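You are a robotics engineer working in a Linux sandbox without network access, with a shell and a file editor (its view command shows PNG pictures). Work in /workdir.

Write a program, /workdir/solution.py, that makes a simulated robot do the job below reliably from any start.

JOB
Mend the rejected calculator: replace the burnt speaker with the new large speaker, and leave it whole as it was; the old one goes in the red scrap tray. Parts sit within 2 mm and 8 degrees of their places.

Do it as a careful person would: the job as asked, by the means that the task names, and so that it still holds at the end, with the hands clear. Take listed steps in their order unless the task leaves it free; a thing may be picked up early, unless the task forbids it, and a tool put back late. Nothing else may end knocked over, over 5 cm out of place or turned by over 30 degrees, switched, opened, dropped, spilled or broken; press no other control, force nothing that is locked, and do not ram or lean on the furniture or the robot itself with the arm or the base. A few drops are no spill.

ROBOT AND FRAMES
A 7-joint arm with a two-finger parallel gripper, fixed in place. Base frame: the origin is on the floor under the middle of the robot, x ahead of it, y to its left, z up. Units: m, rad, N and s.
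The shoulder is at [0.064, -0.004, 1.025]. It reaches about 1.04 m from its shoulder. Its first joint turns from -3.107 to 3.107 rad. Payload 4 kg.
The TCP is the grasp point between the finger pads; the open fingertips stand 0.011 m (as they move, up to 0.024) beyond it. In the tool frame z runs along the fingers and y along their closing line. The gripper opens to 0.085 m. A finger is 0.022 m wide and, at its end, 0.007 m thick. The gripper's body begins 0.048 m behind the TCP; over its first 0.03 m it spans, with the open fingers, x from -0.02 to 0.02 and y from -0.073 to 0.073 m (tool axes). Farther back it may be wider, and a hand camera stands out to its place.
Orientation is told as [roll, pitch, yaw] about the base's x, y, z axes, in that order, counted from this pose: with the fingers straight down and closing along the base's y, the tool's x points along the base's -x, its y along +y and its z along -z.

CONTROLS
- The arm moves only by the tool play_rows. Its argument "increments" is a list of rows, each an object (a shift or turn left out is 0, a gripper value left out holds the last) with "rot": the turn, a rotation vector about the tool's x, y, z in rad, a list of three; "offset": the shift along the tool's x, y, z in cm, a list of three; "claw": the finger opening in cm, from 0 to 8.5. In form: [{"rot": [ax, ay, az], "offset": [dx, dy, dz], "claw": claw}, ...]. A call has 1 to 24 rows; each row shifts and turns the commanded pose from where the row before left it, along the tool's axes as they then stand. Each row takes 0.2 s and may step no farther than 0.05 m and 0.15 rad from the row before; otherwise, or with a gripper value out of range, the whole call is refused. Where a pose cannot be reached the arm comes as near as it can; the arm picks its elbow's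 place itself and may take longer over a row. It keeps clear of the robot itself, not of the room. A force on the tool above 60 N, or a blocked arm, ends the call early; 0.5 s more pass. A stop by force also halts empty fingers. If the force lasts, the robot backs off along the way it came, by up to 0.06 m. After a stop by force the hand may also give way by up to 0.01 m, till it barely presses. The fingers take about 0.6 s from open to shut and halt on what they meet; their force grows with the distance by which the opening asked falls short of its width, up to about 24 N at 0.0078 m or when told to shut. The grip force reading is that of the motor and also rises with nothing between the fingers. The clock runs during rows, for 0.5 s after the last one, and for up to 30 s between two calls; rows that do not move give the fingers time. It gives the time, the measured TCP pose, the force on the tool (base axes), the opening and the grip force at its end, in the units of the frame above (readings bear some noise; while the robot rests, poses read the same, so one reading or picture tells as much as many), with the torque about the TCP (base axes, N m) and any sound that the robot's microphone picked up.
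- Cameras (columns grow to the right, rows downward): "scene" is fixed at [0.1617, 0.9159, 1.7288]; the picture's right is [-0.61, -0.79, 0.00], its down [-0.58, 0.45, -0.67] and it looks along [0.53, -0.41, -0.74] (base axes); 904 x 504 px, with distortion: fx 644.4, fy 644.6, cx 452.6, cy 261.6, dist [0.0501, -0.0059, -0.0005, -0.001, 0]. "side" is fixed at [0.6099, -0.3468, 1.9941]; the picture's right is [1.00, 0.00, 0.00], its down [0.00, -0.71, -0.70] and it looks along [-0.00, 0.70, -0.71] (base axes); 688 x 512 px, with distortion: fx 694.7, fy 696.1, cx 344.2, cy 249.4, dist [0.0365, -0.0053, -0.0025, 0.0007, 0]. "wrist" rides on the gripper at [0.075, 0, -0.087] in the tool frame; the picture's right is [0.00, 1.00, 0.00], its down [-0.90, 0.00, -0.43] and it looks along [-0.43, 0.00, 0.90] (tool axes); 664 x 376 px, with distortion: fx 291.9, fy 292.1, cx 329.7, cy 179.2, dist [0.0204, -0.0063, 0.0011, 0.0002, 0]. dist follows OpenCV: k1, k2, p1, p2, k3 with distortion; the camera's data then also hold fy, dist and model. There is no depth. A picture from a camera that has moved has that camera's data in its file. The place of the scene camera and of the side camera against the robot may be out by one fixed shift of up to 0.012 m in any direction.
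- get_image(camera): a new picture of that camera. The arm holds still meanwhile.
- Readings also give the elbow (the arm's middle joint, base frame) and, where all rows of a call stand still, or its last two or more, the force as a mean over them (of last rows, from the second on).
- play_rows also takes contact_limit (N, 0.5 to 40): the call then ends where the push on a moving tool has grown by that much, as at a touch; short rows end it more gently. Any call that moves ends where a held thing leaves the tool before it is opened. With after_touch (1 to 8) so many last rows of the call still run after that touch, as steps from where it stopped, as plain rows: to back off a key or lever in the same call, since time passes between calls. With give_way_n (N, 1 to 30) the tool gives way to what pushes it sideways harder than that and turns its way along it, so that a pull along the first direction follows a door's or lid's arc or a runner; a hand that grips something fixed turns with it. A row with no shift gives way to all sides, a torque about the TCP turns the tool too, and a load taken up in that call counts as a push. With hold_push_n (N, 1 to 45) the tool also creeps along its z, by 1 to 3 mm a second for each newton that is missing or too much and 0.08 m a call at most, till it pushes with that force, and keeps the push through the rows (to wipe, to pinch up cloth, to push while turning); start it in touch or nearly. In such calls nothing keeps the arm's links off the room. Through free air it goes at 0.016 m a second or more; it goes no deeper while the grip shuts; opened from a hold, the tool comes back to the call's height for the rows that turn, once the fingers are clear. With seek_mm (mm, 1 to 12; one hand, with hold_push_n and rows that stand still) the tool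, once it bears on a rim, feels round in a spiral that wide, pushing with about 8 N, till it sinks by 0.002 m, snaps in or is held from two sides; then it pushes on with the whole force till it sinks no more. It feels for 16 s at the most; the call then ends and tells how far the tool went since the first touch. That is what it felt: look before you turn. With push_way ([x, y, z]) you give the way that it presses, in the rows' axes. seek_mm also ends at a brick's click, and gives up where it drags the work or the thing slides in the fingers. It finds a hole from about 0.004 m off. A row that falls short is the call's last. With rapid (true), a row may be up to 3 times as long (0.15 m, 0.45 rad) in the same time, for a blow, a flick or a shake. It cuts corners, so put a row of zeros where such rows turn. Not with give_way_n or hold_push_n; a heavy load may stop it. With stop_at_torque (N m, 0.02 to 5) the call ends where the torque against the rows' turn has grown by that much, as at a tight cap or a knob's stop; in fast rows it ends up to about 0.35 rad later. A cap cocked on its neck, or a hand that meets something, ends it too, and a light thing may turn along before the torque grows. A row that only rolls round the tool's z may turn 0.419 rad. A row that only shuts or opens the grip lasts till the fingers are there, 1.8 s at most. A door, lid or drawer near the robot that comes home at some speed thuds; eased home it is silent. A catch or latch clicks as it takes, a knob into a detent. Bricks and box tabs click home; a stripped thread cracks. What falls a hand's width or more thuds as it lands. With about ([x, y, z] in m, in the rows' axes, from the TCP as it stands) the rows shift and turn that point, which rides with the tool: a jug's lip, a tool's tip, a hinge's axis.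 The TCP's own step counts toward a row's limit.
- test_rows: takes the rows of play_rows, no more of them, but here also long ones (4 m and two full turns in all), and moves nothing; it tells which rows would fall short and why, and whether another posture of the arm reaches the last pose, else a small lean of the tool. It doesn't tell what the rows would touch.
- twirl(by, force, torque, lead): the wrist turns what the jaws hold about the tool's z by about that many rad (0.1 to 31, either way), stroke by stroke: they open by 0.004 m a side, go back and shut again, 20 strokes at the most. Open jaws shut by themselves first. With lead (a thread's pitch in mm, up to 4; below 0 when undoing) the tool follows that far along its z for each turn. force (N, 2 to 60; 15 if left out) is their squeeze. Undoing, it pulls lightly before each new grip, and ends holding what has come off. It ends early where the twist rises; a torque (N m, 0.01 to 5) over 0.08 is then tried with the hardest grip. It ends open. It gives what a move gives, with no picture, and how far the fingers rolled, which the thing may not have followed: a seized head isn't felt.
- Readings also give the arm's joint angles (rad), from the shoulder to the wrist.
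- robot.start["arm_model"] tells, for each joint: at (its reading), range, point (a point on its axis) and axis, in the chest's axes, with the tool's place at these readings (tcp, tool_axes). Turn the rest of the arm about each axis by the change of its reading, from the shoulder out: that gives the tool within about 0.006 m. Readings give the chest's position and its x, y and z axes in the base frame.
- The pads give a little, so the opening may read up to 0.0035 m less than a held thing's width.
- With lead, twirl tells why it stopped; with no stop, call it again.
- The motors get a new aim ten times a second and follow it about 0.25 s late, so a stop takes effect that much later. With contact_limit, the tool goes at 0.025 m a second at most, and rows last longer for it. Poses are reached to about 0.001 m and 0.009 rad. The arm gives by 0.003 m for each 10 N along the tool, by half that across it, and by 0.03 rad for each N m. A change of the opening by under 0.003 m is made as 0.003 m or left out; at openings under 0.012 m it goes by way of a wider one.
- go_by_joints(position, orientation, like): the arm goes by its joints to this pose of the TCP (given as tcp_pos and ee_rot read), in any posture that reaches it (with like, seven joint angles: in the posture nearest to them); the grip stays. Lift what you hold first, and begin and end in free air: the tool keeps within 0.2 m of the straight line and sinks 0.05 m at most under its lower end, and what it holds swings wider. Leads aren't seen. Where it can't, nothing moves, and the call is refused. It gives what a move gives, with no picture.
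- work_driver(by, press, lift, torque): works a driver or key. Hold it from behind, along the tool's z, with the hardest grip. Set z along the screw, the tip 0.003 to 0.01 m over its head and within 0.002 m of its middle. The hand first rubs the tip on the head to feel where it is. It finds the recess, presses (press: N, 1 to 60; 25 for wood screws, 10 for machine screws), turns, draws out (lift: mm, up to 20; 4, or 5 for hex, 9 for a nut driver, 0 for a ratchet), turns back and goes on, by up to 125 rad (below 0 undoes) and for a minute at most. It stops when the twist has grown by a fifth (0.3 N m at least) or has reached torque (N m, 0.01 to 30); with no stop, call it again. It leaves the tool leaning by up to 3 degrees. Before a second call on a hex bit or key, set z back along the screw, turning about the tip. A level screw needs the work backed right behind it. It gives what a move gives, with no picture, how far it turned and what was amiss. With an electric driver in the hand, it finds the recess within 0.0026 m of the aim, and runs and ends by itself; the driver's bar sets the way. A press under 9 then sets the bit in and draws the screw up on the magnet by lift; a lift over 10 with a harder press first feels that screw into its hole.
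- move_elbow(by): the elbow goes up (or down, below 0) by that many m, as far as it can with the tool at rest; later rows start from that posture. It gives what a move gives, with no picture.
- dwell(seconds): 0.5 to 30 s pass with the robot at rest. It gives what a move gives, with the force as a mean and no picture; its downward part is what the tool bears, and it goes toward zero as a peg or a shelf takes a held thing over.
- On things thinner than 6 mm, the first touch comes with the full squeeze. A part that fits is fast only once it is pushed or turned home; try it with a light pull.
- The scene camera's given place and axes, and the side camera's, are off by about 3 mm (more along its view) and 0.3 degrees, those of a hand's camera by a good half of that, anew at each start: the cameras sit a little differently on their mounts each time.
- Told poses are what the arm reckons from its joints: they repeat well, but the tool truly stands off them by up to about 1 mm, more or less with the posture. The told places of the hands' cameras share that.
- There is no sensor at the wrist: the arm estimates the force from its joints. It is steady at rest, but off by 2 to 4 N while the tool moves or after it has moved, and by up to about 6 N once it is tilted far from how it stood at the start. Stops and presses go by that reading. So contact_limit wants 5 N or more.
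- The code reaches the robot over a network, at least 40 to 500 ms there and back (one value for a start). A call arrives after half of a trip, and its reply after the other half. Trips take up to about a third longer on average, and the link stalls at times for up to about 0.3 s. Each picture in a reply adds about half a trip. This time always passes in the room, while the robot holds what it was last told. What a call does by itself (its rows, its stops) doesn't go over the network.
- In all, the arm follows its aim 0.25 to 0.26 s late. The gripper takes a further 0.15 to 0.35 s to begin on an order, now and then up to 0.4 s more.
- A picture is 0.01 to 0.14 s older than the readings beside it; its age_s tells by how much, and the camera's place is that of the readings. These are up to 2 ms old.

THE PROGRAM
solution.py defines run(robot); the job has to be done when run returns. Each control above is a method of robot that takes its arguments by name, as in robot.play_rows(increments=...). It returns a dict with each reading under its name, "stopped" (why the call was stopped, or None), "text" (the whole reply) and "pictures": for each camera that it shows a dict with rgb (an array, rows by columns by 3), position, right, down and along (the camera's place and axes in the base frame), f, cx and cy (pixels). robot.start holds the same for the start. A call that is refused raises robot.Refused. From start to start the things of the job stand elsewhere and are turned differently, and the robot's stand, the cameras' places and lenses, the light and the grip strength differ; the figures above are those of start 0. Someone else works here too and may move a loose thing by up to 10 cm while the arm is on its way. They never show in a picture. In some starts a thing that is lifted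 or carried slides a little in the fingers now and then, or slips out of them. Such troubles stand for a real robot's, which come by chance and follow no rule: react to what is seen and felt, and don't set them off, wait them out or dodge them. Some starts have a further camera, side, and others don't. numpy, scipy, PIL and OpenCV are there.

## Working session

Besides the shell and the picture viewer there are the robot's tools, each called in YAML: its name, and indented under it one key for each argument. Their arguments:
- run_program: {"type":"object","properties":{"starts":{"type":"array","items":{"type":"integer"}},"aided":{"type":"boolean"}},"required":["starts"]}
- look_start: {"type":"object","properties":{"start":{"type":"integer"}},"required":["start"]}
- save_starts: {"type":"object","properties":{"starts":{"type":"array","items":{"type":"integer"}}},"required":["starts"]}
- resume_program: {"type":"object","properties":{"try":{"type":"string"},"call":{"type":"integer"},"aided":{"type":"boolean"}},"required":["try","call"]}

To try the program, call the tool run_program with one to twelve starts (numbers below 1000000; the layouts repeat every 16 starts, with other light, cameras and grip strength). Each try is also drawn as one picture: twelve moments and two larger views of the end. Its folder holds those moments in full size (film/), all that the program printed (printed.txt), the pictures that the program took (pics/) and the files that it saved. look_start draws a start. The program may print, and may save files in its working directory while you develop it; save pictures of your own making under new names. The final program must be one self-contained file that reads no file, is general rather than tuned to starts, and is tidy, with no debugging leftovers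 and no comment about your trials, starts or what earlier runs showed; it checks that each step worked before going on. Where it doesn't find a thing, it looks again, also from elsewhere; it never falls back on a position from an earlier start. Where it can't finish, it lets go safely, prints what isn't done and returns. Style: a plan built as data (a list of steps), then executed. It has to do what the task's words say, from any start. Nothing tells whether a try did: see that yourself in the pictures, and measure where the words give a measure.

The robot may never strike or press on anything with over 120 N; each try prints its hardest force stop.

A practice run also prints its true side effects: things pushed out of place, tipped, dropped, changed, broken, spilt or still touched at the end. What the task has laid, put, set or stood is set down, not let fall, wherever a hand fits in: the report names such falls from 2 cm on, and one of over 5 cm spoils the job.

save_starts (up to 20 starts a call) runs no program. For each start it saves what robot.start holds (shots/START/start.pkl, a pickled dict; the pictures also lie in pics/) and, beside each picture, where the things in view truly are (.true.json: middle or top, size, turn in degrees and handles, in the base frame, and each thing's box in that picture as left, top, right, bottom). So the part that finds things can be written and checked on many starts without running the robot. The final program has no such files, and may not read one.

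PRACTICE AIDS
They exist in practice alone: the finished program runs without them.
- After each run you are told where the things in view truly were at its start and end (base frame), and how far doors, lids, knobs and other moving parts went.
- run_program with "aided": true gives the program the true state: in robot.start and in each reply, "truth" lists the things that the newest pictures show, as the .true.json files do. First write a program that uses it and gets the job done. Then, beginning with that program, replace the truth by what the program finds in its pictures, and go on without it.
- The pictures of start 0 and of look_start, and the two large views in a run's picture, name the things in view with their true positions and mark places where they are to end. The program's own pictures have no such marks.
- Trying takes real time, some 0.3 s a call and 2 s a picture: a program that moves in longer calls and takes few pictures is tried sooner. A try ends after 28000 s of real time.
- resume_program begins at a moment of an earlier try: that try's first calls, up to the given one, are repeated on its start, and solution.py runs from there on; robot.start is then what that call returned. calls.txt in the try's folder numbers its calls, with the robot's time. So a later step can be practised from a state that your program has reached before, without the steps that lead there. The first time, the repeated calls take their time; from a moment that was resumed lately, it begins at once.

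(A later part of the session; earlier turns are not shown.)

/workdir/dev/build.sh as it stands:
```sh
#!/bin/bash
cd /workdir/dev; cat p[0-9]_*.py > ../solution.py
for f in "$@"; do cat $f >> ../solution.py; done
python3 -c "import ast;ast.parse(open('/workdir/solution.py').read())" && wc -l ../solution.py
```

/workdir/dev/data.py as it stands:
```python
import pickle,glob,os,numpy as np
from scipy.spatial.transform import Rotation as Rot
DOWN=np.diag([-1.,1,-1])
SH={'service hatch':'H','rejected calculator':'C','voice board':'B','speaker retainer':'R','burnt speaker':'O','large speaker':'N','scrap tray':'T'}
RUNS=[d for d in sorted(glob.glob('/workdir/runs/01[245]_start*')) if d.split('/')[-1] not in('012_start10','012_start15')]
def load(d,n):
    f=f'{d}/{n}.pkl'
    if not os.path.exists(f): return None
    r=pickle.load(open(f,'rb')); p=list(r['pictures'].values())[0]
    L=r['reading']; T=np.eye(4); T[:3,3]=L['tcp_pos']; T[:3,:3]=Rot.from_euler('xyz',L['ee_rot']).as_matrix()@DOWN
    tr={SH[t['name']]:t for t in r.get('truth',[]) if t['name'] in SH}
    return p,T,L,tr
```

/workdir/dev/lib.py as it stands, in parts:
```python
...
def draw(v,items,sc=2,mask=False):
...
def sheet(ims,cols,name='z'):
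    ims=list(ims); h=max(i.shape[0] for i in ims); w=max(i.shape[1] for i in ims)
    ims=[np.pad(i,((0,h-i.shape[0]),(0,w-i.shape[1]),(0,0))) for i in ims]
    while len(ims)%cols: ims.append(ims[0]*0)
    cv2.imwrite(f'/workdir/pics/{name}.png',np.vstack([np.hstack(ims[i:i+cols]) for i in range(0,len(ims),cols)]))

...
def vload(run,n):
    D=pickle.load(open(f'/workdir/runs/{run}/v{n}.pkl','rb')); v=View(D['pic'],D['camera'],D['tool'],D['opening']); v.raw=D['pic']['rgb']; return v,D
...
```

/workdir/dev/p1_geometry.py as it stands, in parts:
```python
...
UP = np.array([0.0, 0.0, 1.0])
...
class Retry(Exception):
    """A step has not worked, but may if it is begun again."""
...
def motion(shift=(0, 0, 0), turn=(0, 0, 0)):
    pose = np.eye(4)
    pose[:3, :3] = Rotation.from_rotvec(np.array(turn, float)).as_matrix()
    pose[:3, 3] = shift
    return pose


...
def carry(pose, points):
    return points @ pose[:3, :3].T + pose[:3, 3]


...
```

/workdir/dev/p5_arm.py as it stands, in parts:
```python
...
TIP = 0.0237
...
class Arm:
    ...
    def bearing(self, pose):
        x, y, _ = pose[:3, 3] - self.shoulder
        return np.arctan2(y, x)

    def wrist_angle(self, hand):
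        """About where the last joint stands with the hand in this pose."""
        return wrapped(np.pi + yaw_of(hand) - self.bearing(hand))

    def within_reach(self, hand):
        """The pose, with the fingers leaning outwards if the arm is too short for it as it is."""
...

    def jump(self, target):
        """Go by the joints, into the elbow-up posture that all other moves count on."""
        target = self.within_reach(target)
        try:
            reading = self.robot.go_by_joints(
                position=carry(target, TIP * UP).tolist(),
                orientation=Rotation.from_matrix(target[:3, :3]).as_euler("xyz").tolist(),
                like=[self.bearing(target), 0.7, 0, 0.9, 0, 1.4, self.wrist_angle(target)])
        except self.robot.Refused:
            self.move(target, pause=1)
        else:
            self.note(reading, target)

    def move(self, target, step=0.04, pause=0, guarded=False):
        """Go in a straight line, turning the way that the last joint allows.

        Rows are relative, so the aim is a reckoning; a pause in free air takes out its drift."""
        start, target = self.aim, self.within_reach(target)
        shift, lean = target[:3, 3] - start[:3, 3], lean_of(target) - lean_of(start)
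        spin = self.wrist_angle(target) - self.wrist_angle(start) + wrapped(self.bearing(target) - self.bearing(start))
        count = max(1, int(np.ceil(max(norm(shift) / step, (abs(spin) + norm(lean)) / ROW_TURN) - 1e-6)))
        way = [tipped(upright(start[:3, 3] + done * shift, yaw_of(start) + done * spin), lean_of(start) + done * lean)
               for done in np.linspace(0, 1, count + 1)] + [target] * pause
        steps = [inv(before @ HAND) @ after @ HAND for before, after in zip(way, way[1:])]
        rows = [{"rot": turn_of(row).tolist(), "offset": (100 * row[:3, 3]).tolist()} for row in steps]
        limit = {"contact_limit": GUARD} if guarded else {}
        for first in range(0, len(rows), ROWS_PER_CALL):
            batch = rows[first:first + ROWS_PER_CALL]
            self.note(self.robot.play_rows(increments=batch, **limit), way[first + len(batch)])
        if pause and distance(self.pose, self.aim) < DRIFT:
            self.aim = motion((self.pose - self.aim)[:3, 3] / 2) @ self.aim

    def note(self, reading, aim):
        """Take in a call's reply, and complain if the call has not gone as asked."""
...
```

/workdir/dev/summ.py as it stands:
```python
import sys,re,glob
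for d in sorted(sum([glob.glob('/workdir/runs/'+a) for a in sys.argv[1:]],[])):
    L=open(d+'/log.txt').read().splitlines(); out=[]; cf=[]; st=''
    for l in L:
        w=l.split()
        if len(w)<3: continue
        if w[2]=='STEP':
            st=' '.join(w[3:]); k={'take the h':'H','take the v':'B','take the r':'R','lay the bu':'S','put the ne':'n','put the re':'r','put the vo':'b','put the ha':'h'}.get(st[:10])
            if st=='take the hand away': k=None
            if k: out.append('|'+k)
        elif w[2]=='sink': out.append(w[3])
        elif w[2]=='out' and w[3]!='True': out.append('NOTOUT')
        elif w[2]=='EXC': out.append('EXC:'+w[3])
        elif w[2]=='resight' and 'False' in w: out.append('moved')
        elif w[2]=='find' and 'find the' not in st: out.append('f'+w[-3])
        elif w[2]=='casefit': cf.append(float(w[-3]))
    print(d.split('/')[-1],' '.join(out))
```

run_program:
  starts: [10,15,26,31]
  aided: true

```text
start 10: the program ran to its end; ended at 7 s after 2 calls; force stops 0; side effects: none; picture: runs/035_start10/film.png
truly, at the start (base frame, m): large speaker middle [0.565, 0.343, 0.767], turned -70.0 degrees; service hatch middle [0.498, 0.485, 0.804], turned -45.0 degrees; red scrap tray top [0.659, 0.272, 0.764], turned -59.0 degrees
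truly, at the end (base frame, m): large speaker middle [0.565, 0.343, 0.767], turned -70.0 degrees; service hatch middle [0.498, 0.485, 0.804], turned -45.0 degrees; red scrap tray top [0.659, 0.272, 0.764], turned -59.0 degrees; rejected calculator middle [0.498, 0.485, 0.783], turned -45.0 degrees; marker pen middle [0.679, 0.608, 0.769], turned -39.0 degrees; hand brush middle [0.735, 0.453, 0.799], turned -42.0 degrees; scrap tray middle [0.659, 0.272, 0.772], turned -59.0 degrees; cross screwdriver middle [0.728, 0.658, 0.775], turned -49.0 degrees; desk fan vanes middle [0.536, 0.878, 1.025], turned to 0.0 degrees (shut 0.0, open 180.0); pliers middle [0.781, 0.708, 0.768], turned -37.0 degrees; desk fan middle [0.577, 0.885, 0.959], turned -80.0 degrees; desk fan speed dial middle [0.508, 0.873, 0.807], turned to 0.0 degrees (shut 0.0, open 120.0)
truly, parts that move: desk fan vanes turns from 0 (shut) to 180 (open) degrees: 0 at the start, 0 to 0 on the way, 0 at the end; desk fan speed dial turns from 0 (shut) to 120 (open) degrees: 0 at the start, 0 to 0 on the way, 0 at the end
[ 2.1  -0.76  1.39  1.56  0.75  1.7   2.49]
refused it found no way there; nothing moved
ok [ 0.88  0.95  0.19  0.49 -0.15  1.7   1.56] 7.0

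start 15: the program ran to its end; ended at 8 s after 1 calls; force stops 0; side effects: none; picture: runs/035_start15/film.png
truly, at the start (base frame, m): large speaker middle [0.383, 0.45, 0.767], turned 50.0 degrees; service hatch middle [0.463, 0.52, 0.804], turned -45.0 degrees; red scrap tray top [0.537, 0.359, 0.764], turned -45.0 degrees
truly, at the end (base frame, m): large speaker middle [0.383, 0.45, 0.767], turned 50.0 degrees; service hatch middle [0.463, 0.52, 0.804], turned -45.0 degrees; red scrap tray top [0.537, 0.359, 0.764], turned -45.0 degrees; rejected calculator middle [0.463, 0.52, 0.783], turned -45.0 degrees; scrap tray middle [0.537, 0.359, 0.772], turned -45.0 degrees; marker pen middle [0.643, 0.643, 0.769], turned -39.0 degrees; hand brush middle [0.7, 0.488, 0.799], turned -42.0 degrees; cross screwdriver middle [0.693, 0.693, 0.775], turned -49.0 degrees; desk fan vanes middle [0.501, 0.913, 1.025], turned to 0.0 degrees (shut 0.0, open 180.0); desk fan middle [0.542, 0.92, 0.959], turned -80.0 degrees; pliers middle [0.746, 0.743, 0.768], turned -37.0 degrees; desk fan speed dial middle [0.473, 0.908, 0.807], turned to 0.0 degrees (shut 0.0, open 120.0)
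truly, parts that move: desk fan vanes turns from 0 (shut) to 180 (open) degrees: 0 at the start, 0 to 0 on the way, 0 at the end; desk fan speed dial turns from 0 (shut) to 120 (open) degrees: 0 at the start, 0 to 0 on the way, 0 at the end
[ 2.24 -0.67  1.42  1.42  0.68  1.78  2.44]
ok [ 0.98  0.94  0.22  0.52 -0.18  1.69  1.48] 7.5

start 26: the program ran to its end; ended at 5 s after 1 calls; force stops 0; side effects: none; picture: runs/035_start26/film.png
truly, at the start (base frame, m): large speaker middle [0.566, 0.342, 0.767], turned -70.0 degrees; service hatch middle [0.499, 0.484, 0.804], turned -45.0 degrees; red scrap tray top [0.659, 0.272, 0.764], turned -59.0 degrees; rejected calculator middle [0.499, 0.484, 0.783], turned -45.0 degrees; scrap tray middle [0.659, 0.272, 0.772], turned -59.0 degrees
truly, at the end (base frame, m): large speaker middle [0.566, 0.342, 0.767], turned -70.0 degrees; service hatch middle [0.499, 0.484, 0.804], turned -45.0 degrees; red scrap tray top [0.659, 0.272, 0.764], turned -59.0 degrees; rejected calculator middle [0.499, 0.484, 0.783], turned -45.0 degrees; marker pen middle [0.679, 0.608, 0.769], turned -39.0 degrees; hand brush middle [0.736, 0.452, 0.799], turned -42.0 degrees; scrap tray middle [0.659, 0.272, 0.772], turned -59.0 degrees; cross screwdriver middle [0.728, 0.658, 0.775], turned -49.0 degrees; desk fan vanes middle [0.537, 0.877, 1.025], turned to 0.0 degrees (shut 0.0, open 180.0); pliers middle [0.781, 0.708, 0.768], turned -37.0 degrees; desk fan middle [0.578, 0.885, 0.959], turned -80.0 degrees; desk fan speed dial middle [0.508, 0.873, 0.807], turned to 0.0 degrees (shut 0.0, open 120.0)
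truly, parts that move: desk fan vanes turns from 0 (shut) to 180 (open) degrees: 0 at the start, 0 to 0 on the way, 0 at the end; desk fan speed dial turns from 0 (shut) to 120 (open) degrees: 0 at the start, 0 to 0 on the way, 0 at the end
[ 0.88  0.29 -0.02  1.58  0.01  1.27  2.23]
ok [ 0.87  0.94  0.13  0.52 -0.11  1.68  1.55] 5.1

start 31: the program ran to its end; ended at 5 s after 1 calls; force stops 0; side effects: none; picture: runs/035_start31/film.png
truly, at the start (base frame, m): large speaker middle [0.383, 0.451, 0.767], turned 50.0 degrees; service hatch middle [0.463, 0.52, 0.804], turned -45.0 degrees; red scrap tray top [0.537, 0.359, 0.764], turned -45.0 degrees
truly, at the end (base frame, m): large speaker middle [0.383, 0.451, 0.767], turned 50.0 degrees; service hatch middle [0.463, 0.52, 0.804], turned -45.0 degrees; red scrap tray top [0.537, 0.359, 0.764], turned -45.0 degrees; rejected calculator middle [0.463, 0.52, 0.783], turned -45.0 degrees; scrap tray middle [0.537, 0.359, 0.772], turned -45.0 degrees; marker pen middle [0.643, 0.644, 0.769], turned -39.0 degrees; hand brush middle [0.7, 0.488, 0.799], turned -42.0 degrees; cross screwdriver middle [0.693, 0.693, 0.775], turned -49.0 degrees; desk fan vanes middle [0.501, 0.913, 1.025], turned to 0.0 degrees (shut 0.0, open 180.0); pliers middle [0.745, 0.743, 0.768], turned -37.0 degrees; desk fan middle [0.542, 0.92, 0.959], turned -80.0 degrees; desk fan speed dial middle [0.473, 0.908, 0.807], turned to 0.0 degrees (shut 0.0, open 120.0)
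truly, parts that move: desk fan vanes turns from 0 (shut) to 180 (open) degrees: 0 at the start, 0 to 0 on the way, 0 at the end; desk fan speed dial turns from 0 (shut) to 120 (open) degrees: 0 at the start, 0 to 0 on the way, 0 at the end
[ 1.41  0.34 -0.06  1.41  0.02  1.39  1.67]
ok [ 0.93  1.    0.14  0.4  -0.12  1.75  1.49] 5.3
```

```bash
cd /workdir && python3 - <<'E'
def sub(f,a,b):
    s=open(f).read(); assert s.count(a)==1,(f,a,s.count(a)); open(f,'w').write(s.replace(a,b))
s=open('dev/p5_arm.py').read()
a=s.index('    def jump('); b=s.index('    def move(')
s=s[:a]+'''    def jump(self, target):
        """Go by the joints, into the elbow-up posture that all other moves count on.

        While the arm finds no way there, ask again from a little nearer."""
        target = self.within_reach(target)
        order = {"position": carry(target, TIP * UP).tolist(),
                 "orientation": Rotation.from_matrix(target[:3, :3]).as_euler("xyz").tolist(),
                 "like": [self.bearing(target), 0.7, 0, 0.9, 0, 1.4, self.wrist_angle(target)]}
        for _ in range(6):
            with suppress(self.robot.Refused):
                return self.note(self.robot.go_by_joints(**order), target)
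            self.move(motion((target - self.aim)[:3, 3] / 8) @ self.aim)
        raise Retry("the arm finds no way to a pose")

'''+s[b:]
open('dev/p5_arm.py','w').write(s)
E
dev/build.sh harness.py
```

```text
1487 ../solution.py
```

run_program:
  starts: [134,135,136,137,138,139,140,141,142,143,144,145]

```text
start 134: the program ran to its end; ended at 347 s after 242 calls; force stops 0; side effects: none; picture: runs/036_start134/film.png
truly, at the start (base frame, m): large speaker middle [0.521, 0.276, 0.767], turned -174.0 degrees; service hatch middle [0.463, 0.449, 0.804], turned -45.0 degrees; red scrap tray top [0.63, 0.329, 0.764], turned -173.0 degrees
truly, at the end (base frame, m): large speaker middle [0.462, 0.449, 0.777], turned -90.0 degrees; service hatch middle [0.463, 0.449, 0.804], turned -45.0 degrees; burnt speaker middle [0.63, 0.328, 0.771], turned -37.0 degrees; red scrap tray top [0.63, 0.329, 0.764], turned -173.0 degrees; rejected calculator middle [0.463, 0.449, 0.783], turned -45.0 degrees; scrap tray middle [0.63, 0.329, 0.772], turned -173.0 degrees; marker pen middle [0.643, 0.573, 0.769], turned -39.0 degrees; hand brush middle [0.7, 0.417, 0.799], turned -42.0 degrees; cross screwdriver middle [0.693, 0.622, 0.775], turned -49.0 degrees; pliers middle [0.746, 0.672, 0.768], turned -37.0 degrees; desk fan vanes middle [0.501, 0.842, 1.025], turned to 0.0 degrees (shut 0.0, open 180.0); desk fan speed dial middle [0.473, 0.837, 0.807], turned to 0.0 degrees (shut 0.0, open 120.0); desk fan middle [0.542, 0.849, 0.959], turned -80.0 degrees
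truly, parts that move: desk fan vanes turns from 0 (shut) to 180 (open) degrees: 0 at the start, 0 to 0 on the way, 0 at the end; desk fan speed dial turns from 0 (shut) to 120 (open) degrees: 0 at the start, 0 to 0 on the way, 0 at the end
take the retainer out: the retainer slipped out of the fingers
take the retainer out: the retainer is not where it was
take the retainer out: the retainer slipped out of the fingers
take the retainer out: the retainer is not where it was
The calculator has its new speaker and is whole again; the burnt one is in the scrap tray.
calls 242 pics 57 t 346 cpu 9

start 135: the program ran to its end; ended at 277 s after 215 calls; force stops 0; side effects: none; picture: runs/036_start135/film.png
truly, at the start (base frame, m): large speaker middle [0.601, 0.352, 0.767], turned 114.0 degrees; service hatch middle [0.534, 0.52, 0.804], turned -45.0 degrees; red scrap tray top [0.703, 0.424, 0.764], turned -49.0 degrees
truly, at the end (base frame, m): large speaker middle [0.533, 0.52, 0.777], turned 135.0 degrees; service hatch middle [0.534, 0.519, 0.804], turned -45.0 degrees; burnt speaker middle [0.702, 0.423, 0.771], turned -51.0 degrees; red scrap tray top [0.703, 0.424, 0.764], turned -49.0 degrees; rejected calculator middle [0.534, 0.519, 0.783], turned -45.0 degrees; scrap tray middle [0.703, 0.424, 0.772], turned -49.0 degrees; marker pen middle [0.714, 0.644, 0.769], turned -39.0 degrees; hand brush middle [0.771, 0.488, 0.799], turned -42.0 degrees; cross screwdriver middle [0.763, 0.693, 0.775], turned -49.0 degrees; pliers middle [0.816, 0.743, 0.768], turned -37.0 degrees; desk fan vanes middle [0.572, 0.913, 1.025], turned to 0.0 degrees (shut 0.0, open 180.0); desk fan speed dial middle [0.543, 0.908, 0.807],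 turned to 0.0 degrees (shut 0.0, open 120.0); desk fan middle [0.613, 0.92, 0.959], turned -80.0 degrees
truly, parts that move: desk fan vanes turns from 0 (shut) to 180 (open) degrees: 0 at the start, 0 to 0 on the way, 0 at the end; desk fan speed dial turns from 0 (shut) to 120 (open) degrees: 0 at the start, 0 to 0 on the way, 0 at the end; top drawer unit drawer slides from 0 (shut) to 455 (open) mm: 0 at the start, 0 to 0 on the way, 0 at the end
The calculator has its new speaker and is whole again; the burnt one is in the scrap tray.
calls 215 pics 51 t 277 cpu 10

start 136: the program ran to its end; ended at 236 s after 213 calls; force stops 0; side effects: none; picture: runs/036_start136/film.png
truly, at the start (base frame, m): large speaker middle [0.543, 0.316, 0.767], turned -105.0 degrees; service hatch middle [0.428, 0.414, 0.804], turned -45.0 degrees; red scrap tray top [0.62, 0.235, 0.764], turned -26.0 degrees; scrap tray middle [0.62, 0.235, 0.772], turned -26.0 degrees; rejected calculator middle [0.428, 0.414, 0.783], turned -45.0 degrees; hand brush middle [0.665, 0.382, 0.799], turned -42.0 degrees
truly, at the end (base frame, m): large speaker middle [0.427, 0.413, 0.777], turned -135.0 degrees; service hatch middle [0.428, 0.413, 0.804], turned -45.0 degrees; burnt speaker middle [0.621, 0.236, 0.771], turned -26.0 degrees; red scrap tray top [0.62, 0.235, 0.764], turned -26.0 degrees; rejected calculator middle [0.428, 0.413, 0.783], turned -45.0 degrees; marker pen middle [0.608, 0.538, 0.769], turned -39.0 degrees; hand brush middle [0.665, 0.382, 0.799], turned -42.0 degrees; scrap tray middle [0.62, 0.235, 0.772], turned -26.0 degrees; cross screwdriver middle [0.657, 0.587, 0.775], turned -49.0 degrees; pliers middle [0.71,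 0.637, 0.768], turned -37.0 degrees; desk fan vanes middle [0.466, 0.807, 1.025], turned to 0.0 degrees (shut 0.0, open 180.0); desk fan speed dial middle [0.437, 0.802, 0.807], turned to 0.0 degrees (shut 0.0, open 120.0); desk fan middle [0.507, 0.814, 0.959], turned -80.0 degrees
truly, parts that move: desk fan vanes turns from 0 (shut) to 180 (open) degrees: 0 at the start, 0 to 0 on the way, 0 at the end; desk fan speed dial turns from 0 (shut) to 120 (open) degrees: 0 at the start, 0 to 0 on the way, 0 at the end; top drawer unit drawer slides from 0 (shut) to 455 (open) mm: 0 at the start, 0 to 0 on the way, 0 at the end
put the new speaker in: the new speaker is not where it was
The calculator has its new speaker and is whole again; the burnt one is in the scrap tray.
calls 213 pics 51 t 236 cpu 9

start 137: the program ran to its end; ended at 316 s after 216 calls; force stops 0; side effects: none; picture: runs/036_start137/film.png
truly, at the start (base frame, m): large speaker middle [0.525, 0.362, 0.767], turned -32.0 degrees; service hatch middle [0.463, 0.52, 0.804], turned -45.0 degrees; red scrap tray top [0.641, 0.405, 0.764], turned -60.0 degrees; rejected calculator middle [0.463, 0.52, 0.783], turned -45.0 degrees; scrap tray middle [0.641, 0.405, 0.772], turned -60.0 degrees
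truly, at the end (base frame, m): large speaker middle [0.462, 0.52, 0.777], turned -45.0 degrees; service hatch middle [0.463, 0.52, 0.804], turned -45.0 degrees; burnt speaker middle [0.639, 0.404, 0.771], turned -60.0 degrees; red scrap tray top [0.641, 0.406, 0.764], turned -60.0 degrees; rejected calculator middle [0.463, 0.52, 0.783], turned -45.0 degrees; scrap tray middle [0.641, 0.406, 0.772], turned -60.0 degrees; marker pen middle [0.643, 0.644, 0.769], turned -39.0 degrees; hand brush middle [0.7, 0.488, 0.799], turned -42.0 degrees; cross screwdriver middle [0.693, 0.693, 0.775], turned -49.0 degrees; pliers middle [0.745, 0.743, 0.768], turned -37.0 degrees; desk fan vanes middle [0.501, 0.913, 1.025], turned to 0.0 degrees (shut 0.0, open 180.0); desk fan speed dial middle [0.473, 0.908, 0.807], turned to 0.0 degrees (shut 0.0, open 120.0); desk fan middle [0.542, 0.92, 0.959], turned -80.0 degrees
truly, parts that move: desk fan vanes turns from 0 (shut) to 180 (open) degrees: 0 at the start, 0 to 0 on the way, 0 at the end; desk fan speed dial turns from 0 (shut) to 120 (open) degrees: 0 at the start, 0 to 0 on the way, 0 at the end
The calculator has its new speaker and is whole again; the burnt one is in the scrap tray.
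calls 216 pics 51 t 316 cpu 7

start 138: the program ran to its end; ended at 290 s after 216 calls; force stops 0; side effects: none; picture: runs/036_start138/film.png
truly, at the start (base frame, m): large speaker middle [0.566, 0.342, 0.767], turned -70.0 degrees; service hatch middle [0.499, 0.484, 0.804], turned -45.0 degrees; red scrap tray top [0.659, 0.272, 0.764], turned -59.0 degrees
truly, at the end (base frame, m): large speaker middle [0.498, 0.484, 0.777], turned -90.0 degrees; service hatch middle [0.498, 0.484, 0.804], turned -45.0 degrees; burnt speaker middle [0.663, 0.275, 0.771], turned -60.0 degrees; red scrap tray top [0.659, 0.272, 0.764], turned -59.0 degrees; rejected calculator middle [0.498, 0.484, 0.783], turned -45.0 degrees; marker pen middle [0.679, 0.608, 0.769], turned -39.0 degrees; hand brush middle [0.736, 0.452, 0.799], turned -42.0 degrees; scrap tray middle [0.659, 0.272, 0.772], turned -59.0 degrees; cross screwdriver middle [0.728, 0.658, 0.775], turned -49.0 degrees; pliers middle [0.781, 0.708, 0.768], turned -37.0 degrees; desk fan vanes middle [0.537, 0.877, 1.025], turned to 0.0 degrees (shut 0.0, open 180.0); desk fan speed dial middle [0.508, 0.873, 0.807], turned to 0.0 degrees (shut 0.0, open 120.0); desk fan middle [0.578, 0.885, 0.959], turned -80.0 degrees
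truly, parts that move: desk fan vanes turns from 0 (shut) to 180 (open) degrees: 0 at the start, 0 to 0 on the way, 0 at the end; desk fan speed dial turns from 0 (shut) to 120 (open) degrees: 0 at the start, 0 to 0 on the way, 0 at the end
The calculator has its new speaker and is whole again; the burnt one is in the scrap tray.
calls 216 pics 50 t 290 cpu 11

start 139: the program ran to its end; ended at 253 s after 213 calls; force stops 0; side effects: none; picture: runs/036_start139/film.png
truly, at the start (base frame, m): large speaker middle [0.553, 0.381, 0.767], turned -6.0 degrees; service hatch middle [0.498, 0.555, 0.804], turned -45.0 degrees; red scrap tray top [0.696, 0.406, 0.764], turned -71.0 degrees
truly, at the end (base frame, m): large speaker middle [0.497, 0.555, 0.777], turned 45.0 degrees; service hatch middle [0.498, 0.555, 0.804], turned -45.0 degrees; burnt speaker middle [0.693, 0.404, 0.771], turned -24.0 degrees; red scrap tray top [0.696, 0.406, 0.764], turned -71.0 degrees; rejected calculator middle [0.498, 0.555, 0.783], turned -45.0 degrees; marker pen middle [0.679, 0.679, 0.769], turned -39.0 degrees; hand brush middle [0.735, 0.523, 0.799], turned -42.0 degrees; scrap tray middle [0.696, 0.406, 0.772], turned -71.0 degrees; cross screwdriver middle [0.728, 0.729, 0.775], turned -49.0 degrees; pliers middle [0.781, 0.779, 0.768], turned -37.0 degrees; desk fan vanes middle [0.536, 0.948, 1.025], turned to 0.0 degrees (shut 0.0, open 180.0); desk fan speed dial middle [0.508, 0.943, 0.807], turned to 0.0 degrees (shut 0.0, open 120.0); desk fan middle [0.577, 0.956, 0.959], turned -80.0 degrees
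truly, parts that move: desk fan vanes turns from 0 (shut) to 180 (open) degrees: 0 at the start, 0 to 0 on the way, 0 at the end; desk fan speed dial turns from 0 (shut) to 120 (open) degrees: 0 at the start, 0 to 0 on the way, 0 at the end
The calculator has its new speaker and is whole again; the burnt one is in the scrap tray.
calls 213 pics 50 t 253 cpu 11

start 140: the program ran to its end; ended at 300 s after 214 calls; force stops 0; side effects: none; picture: runs/036_start140/film.png
truly, at the start (base frame, m): large speaker middle [0.523, 0.384, 0.767], turned -47.0 degrees; service hatch middle [0.569, 0.484, 0.804], turned -45.0 degrees; red scrap tray top [0.678, 0.358, 0.764], turned -38.0 degrees
truly, at the end (base frame, m): large speaker middle [0.569, 0.484, 0.777], turned 45.0 degrees; service hatch middle [0.569, 0.484, 0.804], turned -45.0 degrees; burnt speaker middle [0.677, 0.358, 0.771], turned -38.0 degrees; red scrap tray top [0.678, 0.358, 0.764], turned -38.0 degrees; rejected calculator middle [0.569, 0.484, 0.783], turned -45.0 degrees; scrap tray middle [0.678, 0.358, 0.772], turned -38.0 degrees; marker pen middle [0.75, 0.608, 0.769], turned -39.0 degrees; hand brush middle [0.806, 0.452, 0.799], turned -42.0 degrees; cross screwdriver middle [0.799, 0.658, 0.775], turned -49.0 degrees; pliers middle [0.852, 0.708, 0.768], turned -37.0 degrees; desk fan vanes middle [0.607, 0.877, 1.025], turned to 0.0 degrees (shut 0.0, open 180.0); desk fan speed dial middle [0.579, 0.873, 0.807], turned to 0.0 degrees (shut 0.0, open 120.0); desk fan middle [0.648, 0.885, 0.959], turned -80.0 degrees
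truly, parts that move: desk fan vanes turns from 0 (shut) to 180 (open) degrees: 0 at the start, 0 to 0 on the way, 0 at the end; desk fan speed dial turns from 0 (shut) to 120 (open) degrees: 0 at the start, 0 to 0 on the way, 0 at the end; top drawer unit drawer slides from 0 (shut) to 455 (open) mm: 0 at the start, 0 to 0 on the way, 0 at the end
The calculator has its new speaker and is whole again; the burnt one is in the scrap tray.
calls 214 pics 50 t 300 cpu 8

start 141: the program ran to its end; ended at 234 s after 210 calls; force stops 0; side effects: none; picture: runs/036_start141/film.png
truly, at the start (base frame, m): large speaker middle [0.495, 0.361, 0.767], turned -91.0 degrees; service hatch middle [0.392, 0.449, 0.804], turned -45.0 degrees; red scrap tray top [0.562, 0.278, 0.764], turned 25.0 degrees; scrap tray middle [0.562, 0.278, 0.772], turned 25.0 degrees; rejected calculator middle [0.392, 0.449, 0.783], turned -45.0 degrees; hand brush middle [0.63, 0.417, 0.799], turned -42.0 degrees
truly, at the end (base frame, m): large speaker middle [0.393, 0.449, 0.777], turned -90.0 degrees; service hatch middle [0.392, 0.449, 0.804], turned -45.0 degrees; burnt speaker middle [0.564, 0.278, 0.771], turned -65.0 degrees; red scrap tray top [0.563, 0.278, 0.764], turned 25.0 degrees; rejected calculator middle [0.392, 0.449, 0.783], turned -45.0 degrees; marker pen middle [0.573, 0.573, 0.769], turned -39.0 degrees; hand brush middle [0.63, 0.417, 0.799], turned -42.0 degrees; scrap tray middle [0.563, 0.278, 0.772], turned 25.0 degrees; cross screwdriver middle [0.622, 0.622, 0.775], turned -49.0 degrees; pliers middle [0.675, 0.672, 0.768], turned -37.0 degrees; desk fan vanes middle [0.431, 0.842, 1.025], turned to 0.0 degrees (shut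 0.0, open 180.0); desk fan speed dial middle [0.402, 0.837, 0.807], turned to 0.0 degrees (shut 0.0, open 120.0); desk fan middle [0.471, 0.849, 0.959], turned -80.0 degrees
truly, parts that move: desk fan vanes turns from 0 (shut) to 180 (open) degrees: 0 at the start, 0 to 0 on the way, 0 at the end; desk fan speed dial turns from 0 (shut) to 120 (open) degrees: 0 at the start, 0 to 0 on the way, 0 at the end; top drawer unit drawer slides from 0 (shut) to 455 (open) mm: 0 at the start, 0 to 0 on the way, 0 at the end
The calculator has its new speaker and is whole again; the burnt one is in the scrap tray.
calls 210 pics 50 t 234 cpu 7

start 142: the program ran to its end; ended at 256 s after 220 calls; force stops 0; side effects: none; picture: runs/036_start142/film.png
truly, at the start (base frame, m): large speaker middle [0.497, 0.344, 0.767], turned 161.0 degrees; service hatch middle [0.499, 0.484, 0.804], turned -45.0 degrees; red scrap tray top [0.623, 0.314, 0.764], turned -79.0 degrees; rejected calculator middle [0.499, 0.484, 0.783], turned -45.0 degrees
truly, at the end (base frame, m): large speaker middle [0.498, 0.485, 0.777], turned -135.0 degrees; service hatch middle [0.498, 0.484, 0.804], turned -45.0 degrees; burnt speaker middle [0.621, 0.313, 0.771], turned -34.0 degrees; red scrap tray top [0.623, 0.314, 0.764], turned -79.0 degrees; rejected calculator middle [0.498, 0.484, 0.783], turned -45.0 degrees; scrap tray middle [0.623, 0.314, 0.772], turned -79.0 degrees; marker pen middle [0.679, 0.608, 0.769], turned -39.0 degrees; hand brush middle [0.736, 0.452, 0.799], turned -42.0 degrees; cross screwdriver middle [0.728, 0.658, 0.775], turned -49.0 degrees; pliers middle [0.781, 0.708, 0.768], turned -37.0 degrees; desk fan vanes middle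 [0.537, 0.877, 1.025], turned to 0.0 degrees (shut 0.0, open 180.0); desk fan speed dial middle [0.508, 0.873, 0.807], turned to 0.0 degrees (shut 0.0, open 120.0); desk fan middle [0.578, 0.885, 0.959], turned -80.0 degrees
truly, parts that move: desk fan vanes turns from 0 (shut) to 180 (open) degrees: 0 at the start, 0 to 0 on the way, 0 at the end; desk fan speed dial turns from 0 (shut) to 120 (open) degrees: 0 at the start, 0 to 0 on the way, 0 at the end; top drawer unit drawer slides from 0 (shut) to 455 (open) mm: 0 at the start, 0 to 0 on the way, 0 at the end
The calculator has its new speaker and is whole again; the burnt one is in the scrap tray.
calls 220 pics 49 t 256 cpu 10

start 143: the program ran to its end; ended at 266 s after 219 calls; force stops 0; side effects: none; picture: runs/036_start143/film.png
truly, at the start (base frame, m): large speaker middle [0.383, 0.45, 0.767], turned 50.0 degrees; service hatch middle [0.463, 0.52, 0.804], turned -45.0 degrees; red scrap tray top [0.537, 0.359, 0.764], turned -45.0 degrees; scrap tray middle [0.537, 0.359, 0.772], turned -45.0 degrees; rejected calculator middle [0.463, 0.52, 0.783], turned -45.0 degrees
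truly, at the end (base frame, m): large speaker middle [0.463, 0.519, 0.777], turned 136.0 degrees; service hatch middle [0.463, 0.519, 0.804], turned -45.0 degrees; red scrap tray top [0.537, 0.359, 0.764], turned -45.0 degrees; rejected calculator middle [0.463, 0.519, 0.783], turned -45.0 degrees; scrap tray middle [0.537, 0.359, 0.772], turned -45.0 degrees; marker pen middle [0.643, 0.643, 0.769], turned -39.0 degrees; hand brush middle [0.7, 0.488, 0.799], turned -42.0 degrees; cross screwdriver middle [0.693, 0.693, 0.775], turned -49.0 degrees; pliers middle [0.746, 0.743, 0.768], turned -37.0 degrees; desk fan vanes middle [0.501, 0.913, 1.025], turned to 0.0 degrees (shut 0.0, open 180.0); desk fan speed dial middle [0.473, 0.908, 0.807], turned to 0.0 degrees (shut 0.0, open 120.0); desk fan middle [0.542, 0.92, 0.959], turned -80.0 degrees
truly, parts that move: desk fan vanes turns from 0 (shut) to 180 (open) degrees: 0 at the start, 0 to 0 on the way, 0 at the end; desk fan speed dial turns from 0 (shut) to 120 (open) degrees: 0 at the start, 0 to 0 on the way, 0 at the end; top drawer unit drawer slides from 0 (shut) to 455 (open) mm: 0 at the start, 0 to 0 on the way, 0 at the end
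The calculator has its new speaker and is whole again; the burnt one is in the scrap tray.
calls 219 pics 50 t 266 cpu 7

start 144: the program ran to its end; ended at 273 s after 215 calls; force stops 0; side effects: none; picture: runs/036_start144/film.png
truly, at the start (base frame, m): large speaker middle [0.501, 0.382, 0.767], turned -126.0 degrees; service hatch middle [0.463, 0.52, 0.804], turned -45.0 degrees; red scrap tray top [0.643, 0.385, 0.764], turned -67.0 degrees
truly, at the end (base frame, m): large speaker middle [0.462, 0.519, 0.777], turned -135.0 degrees; service hatch middle [0.463, 0.52, 0.804], turned -45.0 degrees; burnt speaker middle [0.646, 0.389, 0.771], turned -67.0 degrees; red scrap tray top [0.644, 0.385, 0.764], turned -67.0 degrees; rejected calculator middle [0.463, 0.52, 0.783], turned -45.0 degrees; marker pen middle [0.643, 0.644, 0.769], turned -39.0 degrees; scrap tray middle [0.644, 0.385, 0.772], turned -67.0 degrees; hand brush middle [0.7, 0.488, 0.799], turned -42.0 degrees; cross screwdriver middle [0.693, 0.693, 0.775], turned -49.0 degrees; pliers middle [0.745, 0.743, 0.768], turned -37.0 degrees; desk fan vanes middle [0.501, 0.913, 1.025], turned to 0.0 degrees (shut 0.0, open 180.0); desk fan speed dial middle [0.473, 0.908, 0.807], turned to 0.0 degrees (shut 0.0, open 120.0); desk fan middle [0.542, 0.92, 0.959], turned -80.0 degrees
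truly, parts that move: desk fan vanes turns from 0 (shut) to 180 (open) degrees: 0 at the start, 0 to 0 on the way, 0 at the end; desk fan speed dial turns from 0 (shut) to 120 (open) degrees: 0 at the start, 0 to 0 on the way, 0 at the end; top drawer unit drawer slides from 0 (shut) to 455 (open) mm: 0 at the start, 0 to 0 on the way, 0 at the end
The calculator has its new speaker and is whole again; the burnt one is in the scrap tray.
calls 215 pics 51 t 273 cpu 8

start 145: the program ran to its end; ended at 360 s after 257 calls; force stops 0; side effects: none; picture: runs/036_start145/film.png
truly, at the start (base frame, m): large speaker middle [0.623, 0.212, 0.767], turned -28.0 degrees; service hatch middle [0.534, 0.379, 0.804], turned -45.0 degrees; red scrap tray top [0.718, 0.144, 0.764], turned -72.0 degrees; red reject bin middle [0.212, 0.707, 0.822], turned -45.0 degrees; rejected calculator middle [0.534, 0.379, 0.783], turned -45.0 degrees
truly, at the end (base frame, m): large speaker middle [0.533, 0.378, 0.777], turned -45.0 degrees; service hatch middle [0.534, 0.378, 0.804], turned -45.0 degrees; burnt speaker middle [0.716, 0.144, 0.771], turned -27.0 degrees; red scrap tray top [0.718, 0.144, 0.764], turned -72.0 degrees; rejected calculator middle [0.534, 0.378, 0.783], turned -45.0 degrees; marker pen middle [0.714, 0.502, 0.769], turned -39.0 degrees; hand brush middle [0.771, 0.347, 0.799], turned -42.0 degrees; cross screwdriver middle [0.763, 0.552, 0.775], turned -49.0 degrees; scrap tray middle [0.718, 0.144, 0.772], turned -72.0 degrees; pliers middle [0.816, 0.602, 0.768], turned -37.0 degrees; desk fan vanes middle [0.572, 0.772, 1.025], turned to 0.0 degrees (shut 0.0, open 180.0); desk fan speed dial middle [0.544,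 0.767, 0.807], turned to 0.0 degrees (shut 0.0, open 120.0); desk fan middle [0.613, 0.779, 0.959], turned -80.0 degrees
truly, parts that move: desk fan vanes turns from 0 (shut) to 180 (open) degrees: 0 at the start, 0 to 0 on the way, 0 at the end; desk fan speed dial turns from 0 (shut) to 120 (open) degrees: 0 at the start, 0 to 0 on the way, 0 at the end; top drawer unit drawer slides from 0 (shut) to 455 (open) mm: 0 at the start, 0 to 0 on the way, 0 at the end
put the new speaker in: the new speaker slipped out of the fingers
put the new speaker in: the new speaker has tumbled over
put the new speaker in: the new speaker is not where it was
put the new speaker in: the new speaker is not where it was
The calculator has its new speaker and is whole again; the burnt one is in the scrap tray.
calls 257 pics 60 t 360 cpu 16
```

View /workdir/runs/036_start143/film.png

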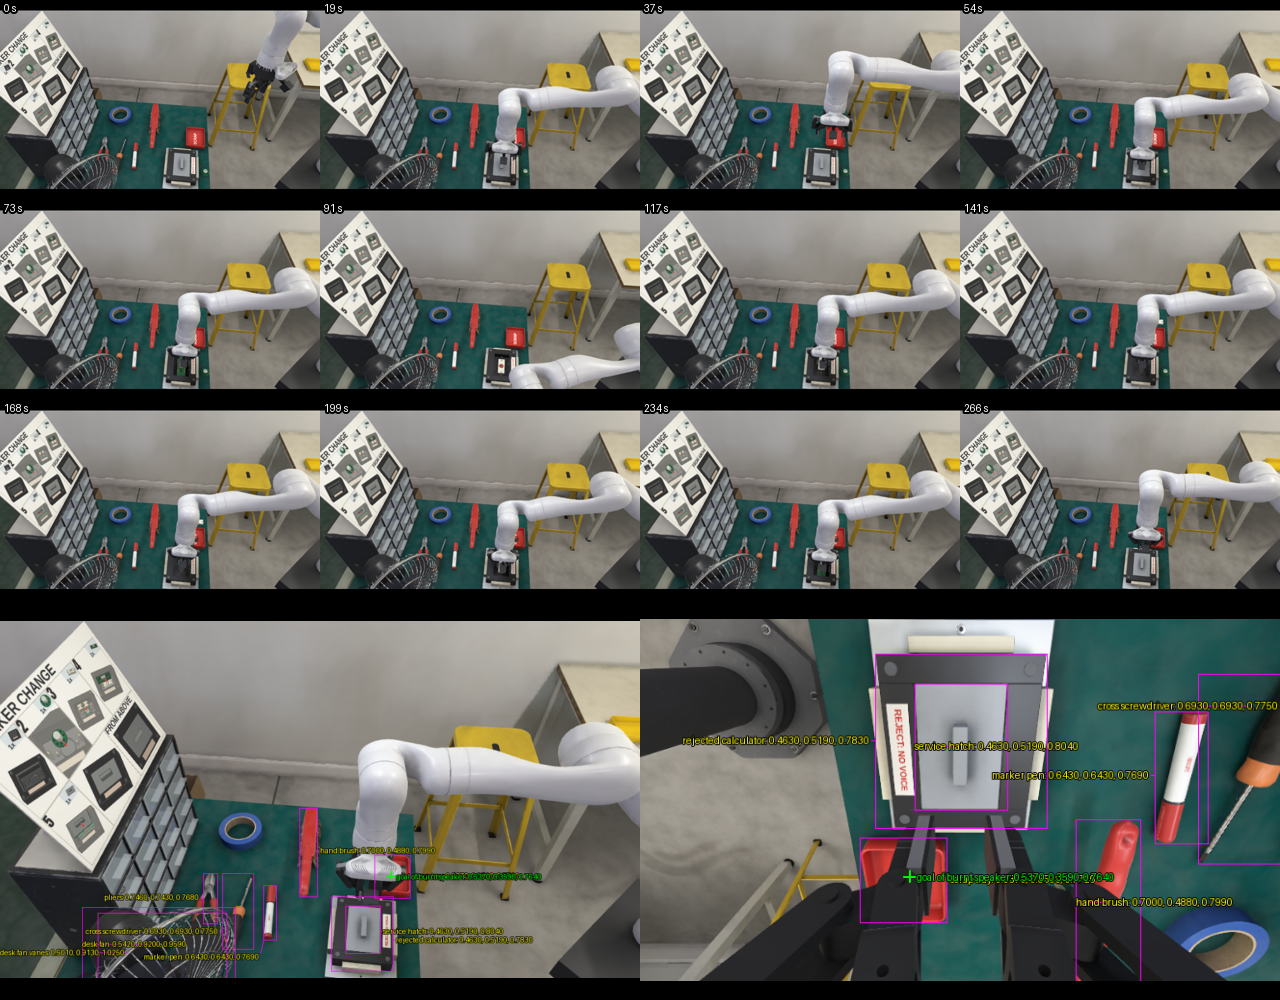

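```bash
cd /workdir && python3 dev/summ.py '036*'; awk '/STEP lay/{p=1} /STEP put the new/{p=0} p' runs/036_start143/log.txt | grep -E "resight|look|sink" | cut -c1-150
```

```text
036_start134 -0.1 |H -0.2 |B 1.3 |R EXC:Dropped f0.97 moved EXC:Moved EXC:Dropped moved EXC:Moved -0.3 |S 0.1 |n -0.4 |r 1.6 |b 1.4 |h 1.2
036_start135 -2.7 |H -0.2 |B 0.0 f0.79 |R 0.2 |S 3.4 |n -0.1 |r 1.5 |b f0.80 0.9 |h 0.9
036_start136 0.7 |H 0.1 |B 0.6 f0.79 |R 3.6 |S 1.4 |n f0.97 moved EXC:Moved -0.1 |r 1.6 |b 2.6 |h 1.0
036_start137 1.6 |H 0.2 |B -0.2 |R 1.2 |S 1.1 |n -0.2 |r 1.4 |b 1.9 |h 1.4
036_start138 -1.3 |H -0.2 |B 0.9 f0.80 |R 0.9 |S 1.1 f0.91 moved |n -0.4 |r 1.5 |b f0.80 1.8 |h 0.9
036_start139 2.7 |H -0.1 |B -0.0 f0.75 |R -0.6 |S f0.78 1.4 moved |n -0.0 |r 1.2 |b f0.76 1.0 |h 1.0
036_start140 1.7 |H -0.2 |B 1.0 |R 1.3 |S 0.6 |n 0.0 |r 1.4 |b 1.3 |h 1.1
036_start141 2.4 |H -0.3 |B 0.1 |R -0.7 |S 1.7 |n -0.4 |r 1.5 |b 0.9 |h 1.0
036_start142 3.6 |H -0.2 |B 1.3 f0.79 |R 0.3 |S -0.3 moved |n 2.6 0.1 |r 1.1 |b f0.79 1.3 |h 1.2
036_start143 -0.9 |H -0.2 |B 1.2 |R 1.4 |S 1.3 |n -0.2 |r 1.2 |b 1.3 |h 1.1
036_start144 -0.7 |H 0.1 |B 1.0 |R 0.1 |S 0.2 |n 1.0 |r 1.7 |b 1.3 |h 1.1
036_start145 -1.3 |H 0.1 |B 0.8 |R 2.1 |S 0.1 |n EXC:Dropped f0.33 f0.48 f0.35 f0.42 f0.39 f0.00 f0.83 EXC:Moved 1.0 f0.97 moved EXC:Moved moved EXC:Moved 0.0 |r 1.6 |b 1.1 |h 0.9
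106  133.7    look wrist 22
106  133.7  resight burnt speaker True (0.9,1.5,-30.0 y-0.2 l-0.0,-0.0) 
108  135.9    look wrist 23
108  135.9  resight burnt speaker True (0.7,1.3,-30.0 y-0.1 l-0.0,-0.0) 
113  142.9    look wrist 24
113  142.9  resight scrap tray True (167.0,-60.9,-41.3 y-179.8 l1.5,-0.3) 
115  144.7    look wrist 25
115  144.7  resight scrap tray True (166.7,-61.6,-40.8 y-179.8 l-1.8,-0.3) 
116  144.7    look wrist 26
120  149.2  sink 1.3
124  152.5    look wrist 27
124  152.5  resight burnt speaker True (165.6,-60.8,-36.0 y-0.1 l-0.0,-0.0) 
125  152.5    look wrist 28
125  152.5  resight scrap tray True (167.0,-61.6,-41.6 y-179.9 l0.3,-0.5) 
```

```bash
cd /workdir && cat > /tmp/a.py <<'E'
exec(open('/workdir/dev/lib.py').read())
ims=[]
for n in (28,29):
    v,D=vload('036_start143',n); ims.append(draw(v,[],1))
im=cv2.imread(sorted(glob.glob('/workdir/runs/036_start143/film/*'))[0]); print(im.shape)
ims.append(cv2.resize(im[0:380,0:332],None,fx=2,fy=2,interpolation=cv2.INTER_CUBIC))
im=cv2.imread('/workdir/start0/pics/000_side.png'); ims.append(im[:,:664])
sheet(ims,2)
E
python3 /tmp/a.py
```

```text
(400, 640, 3)
```

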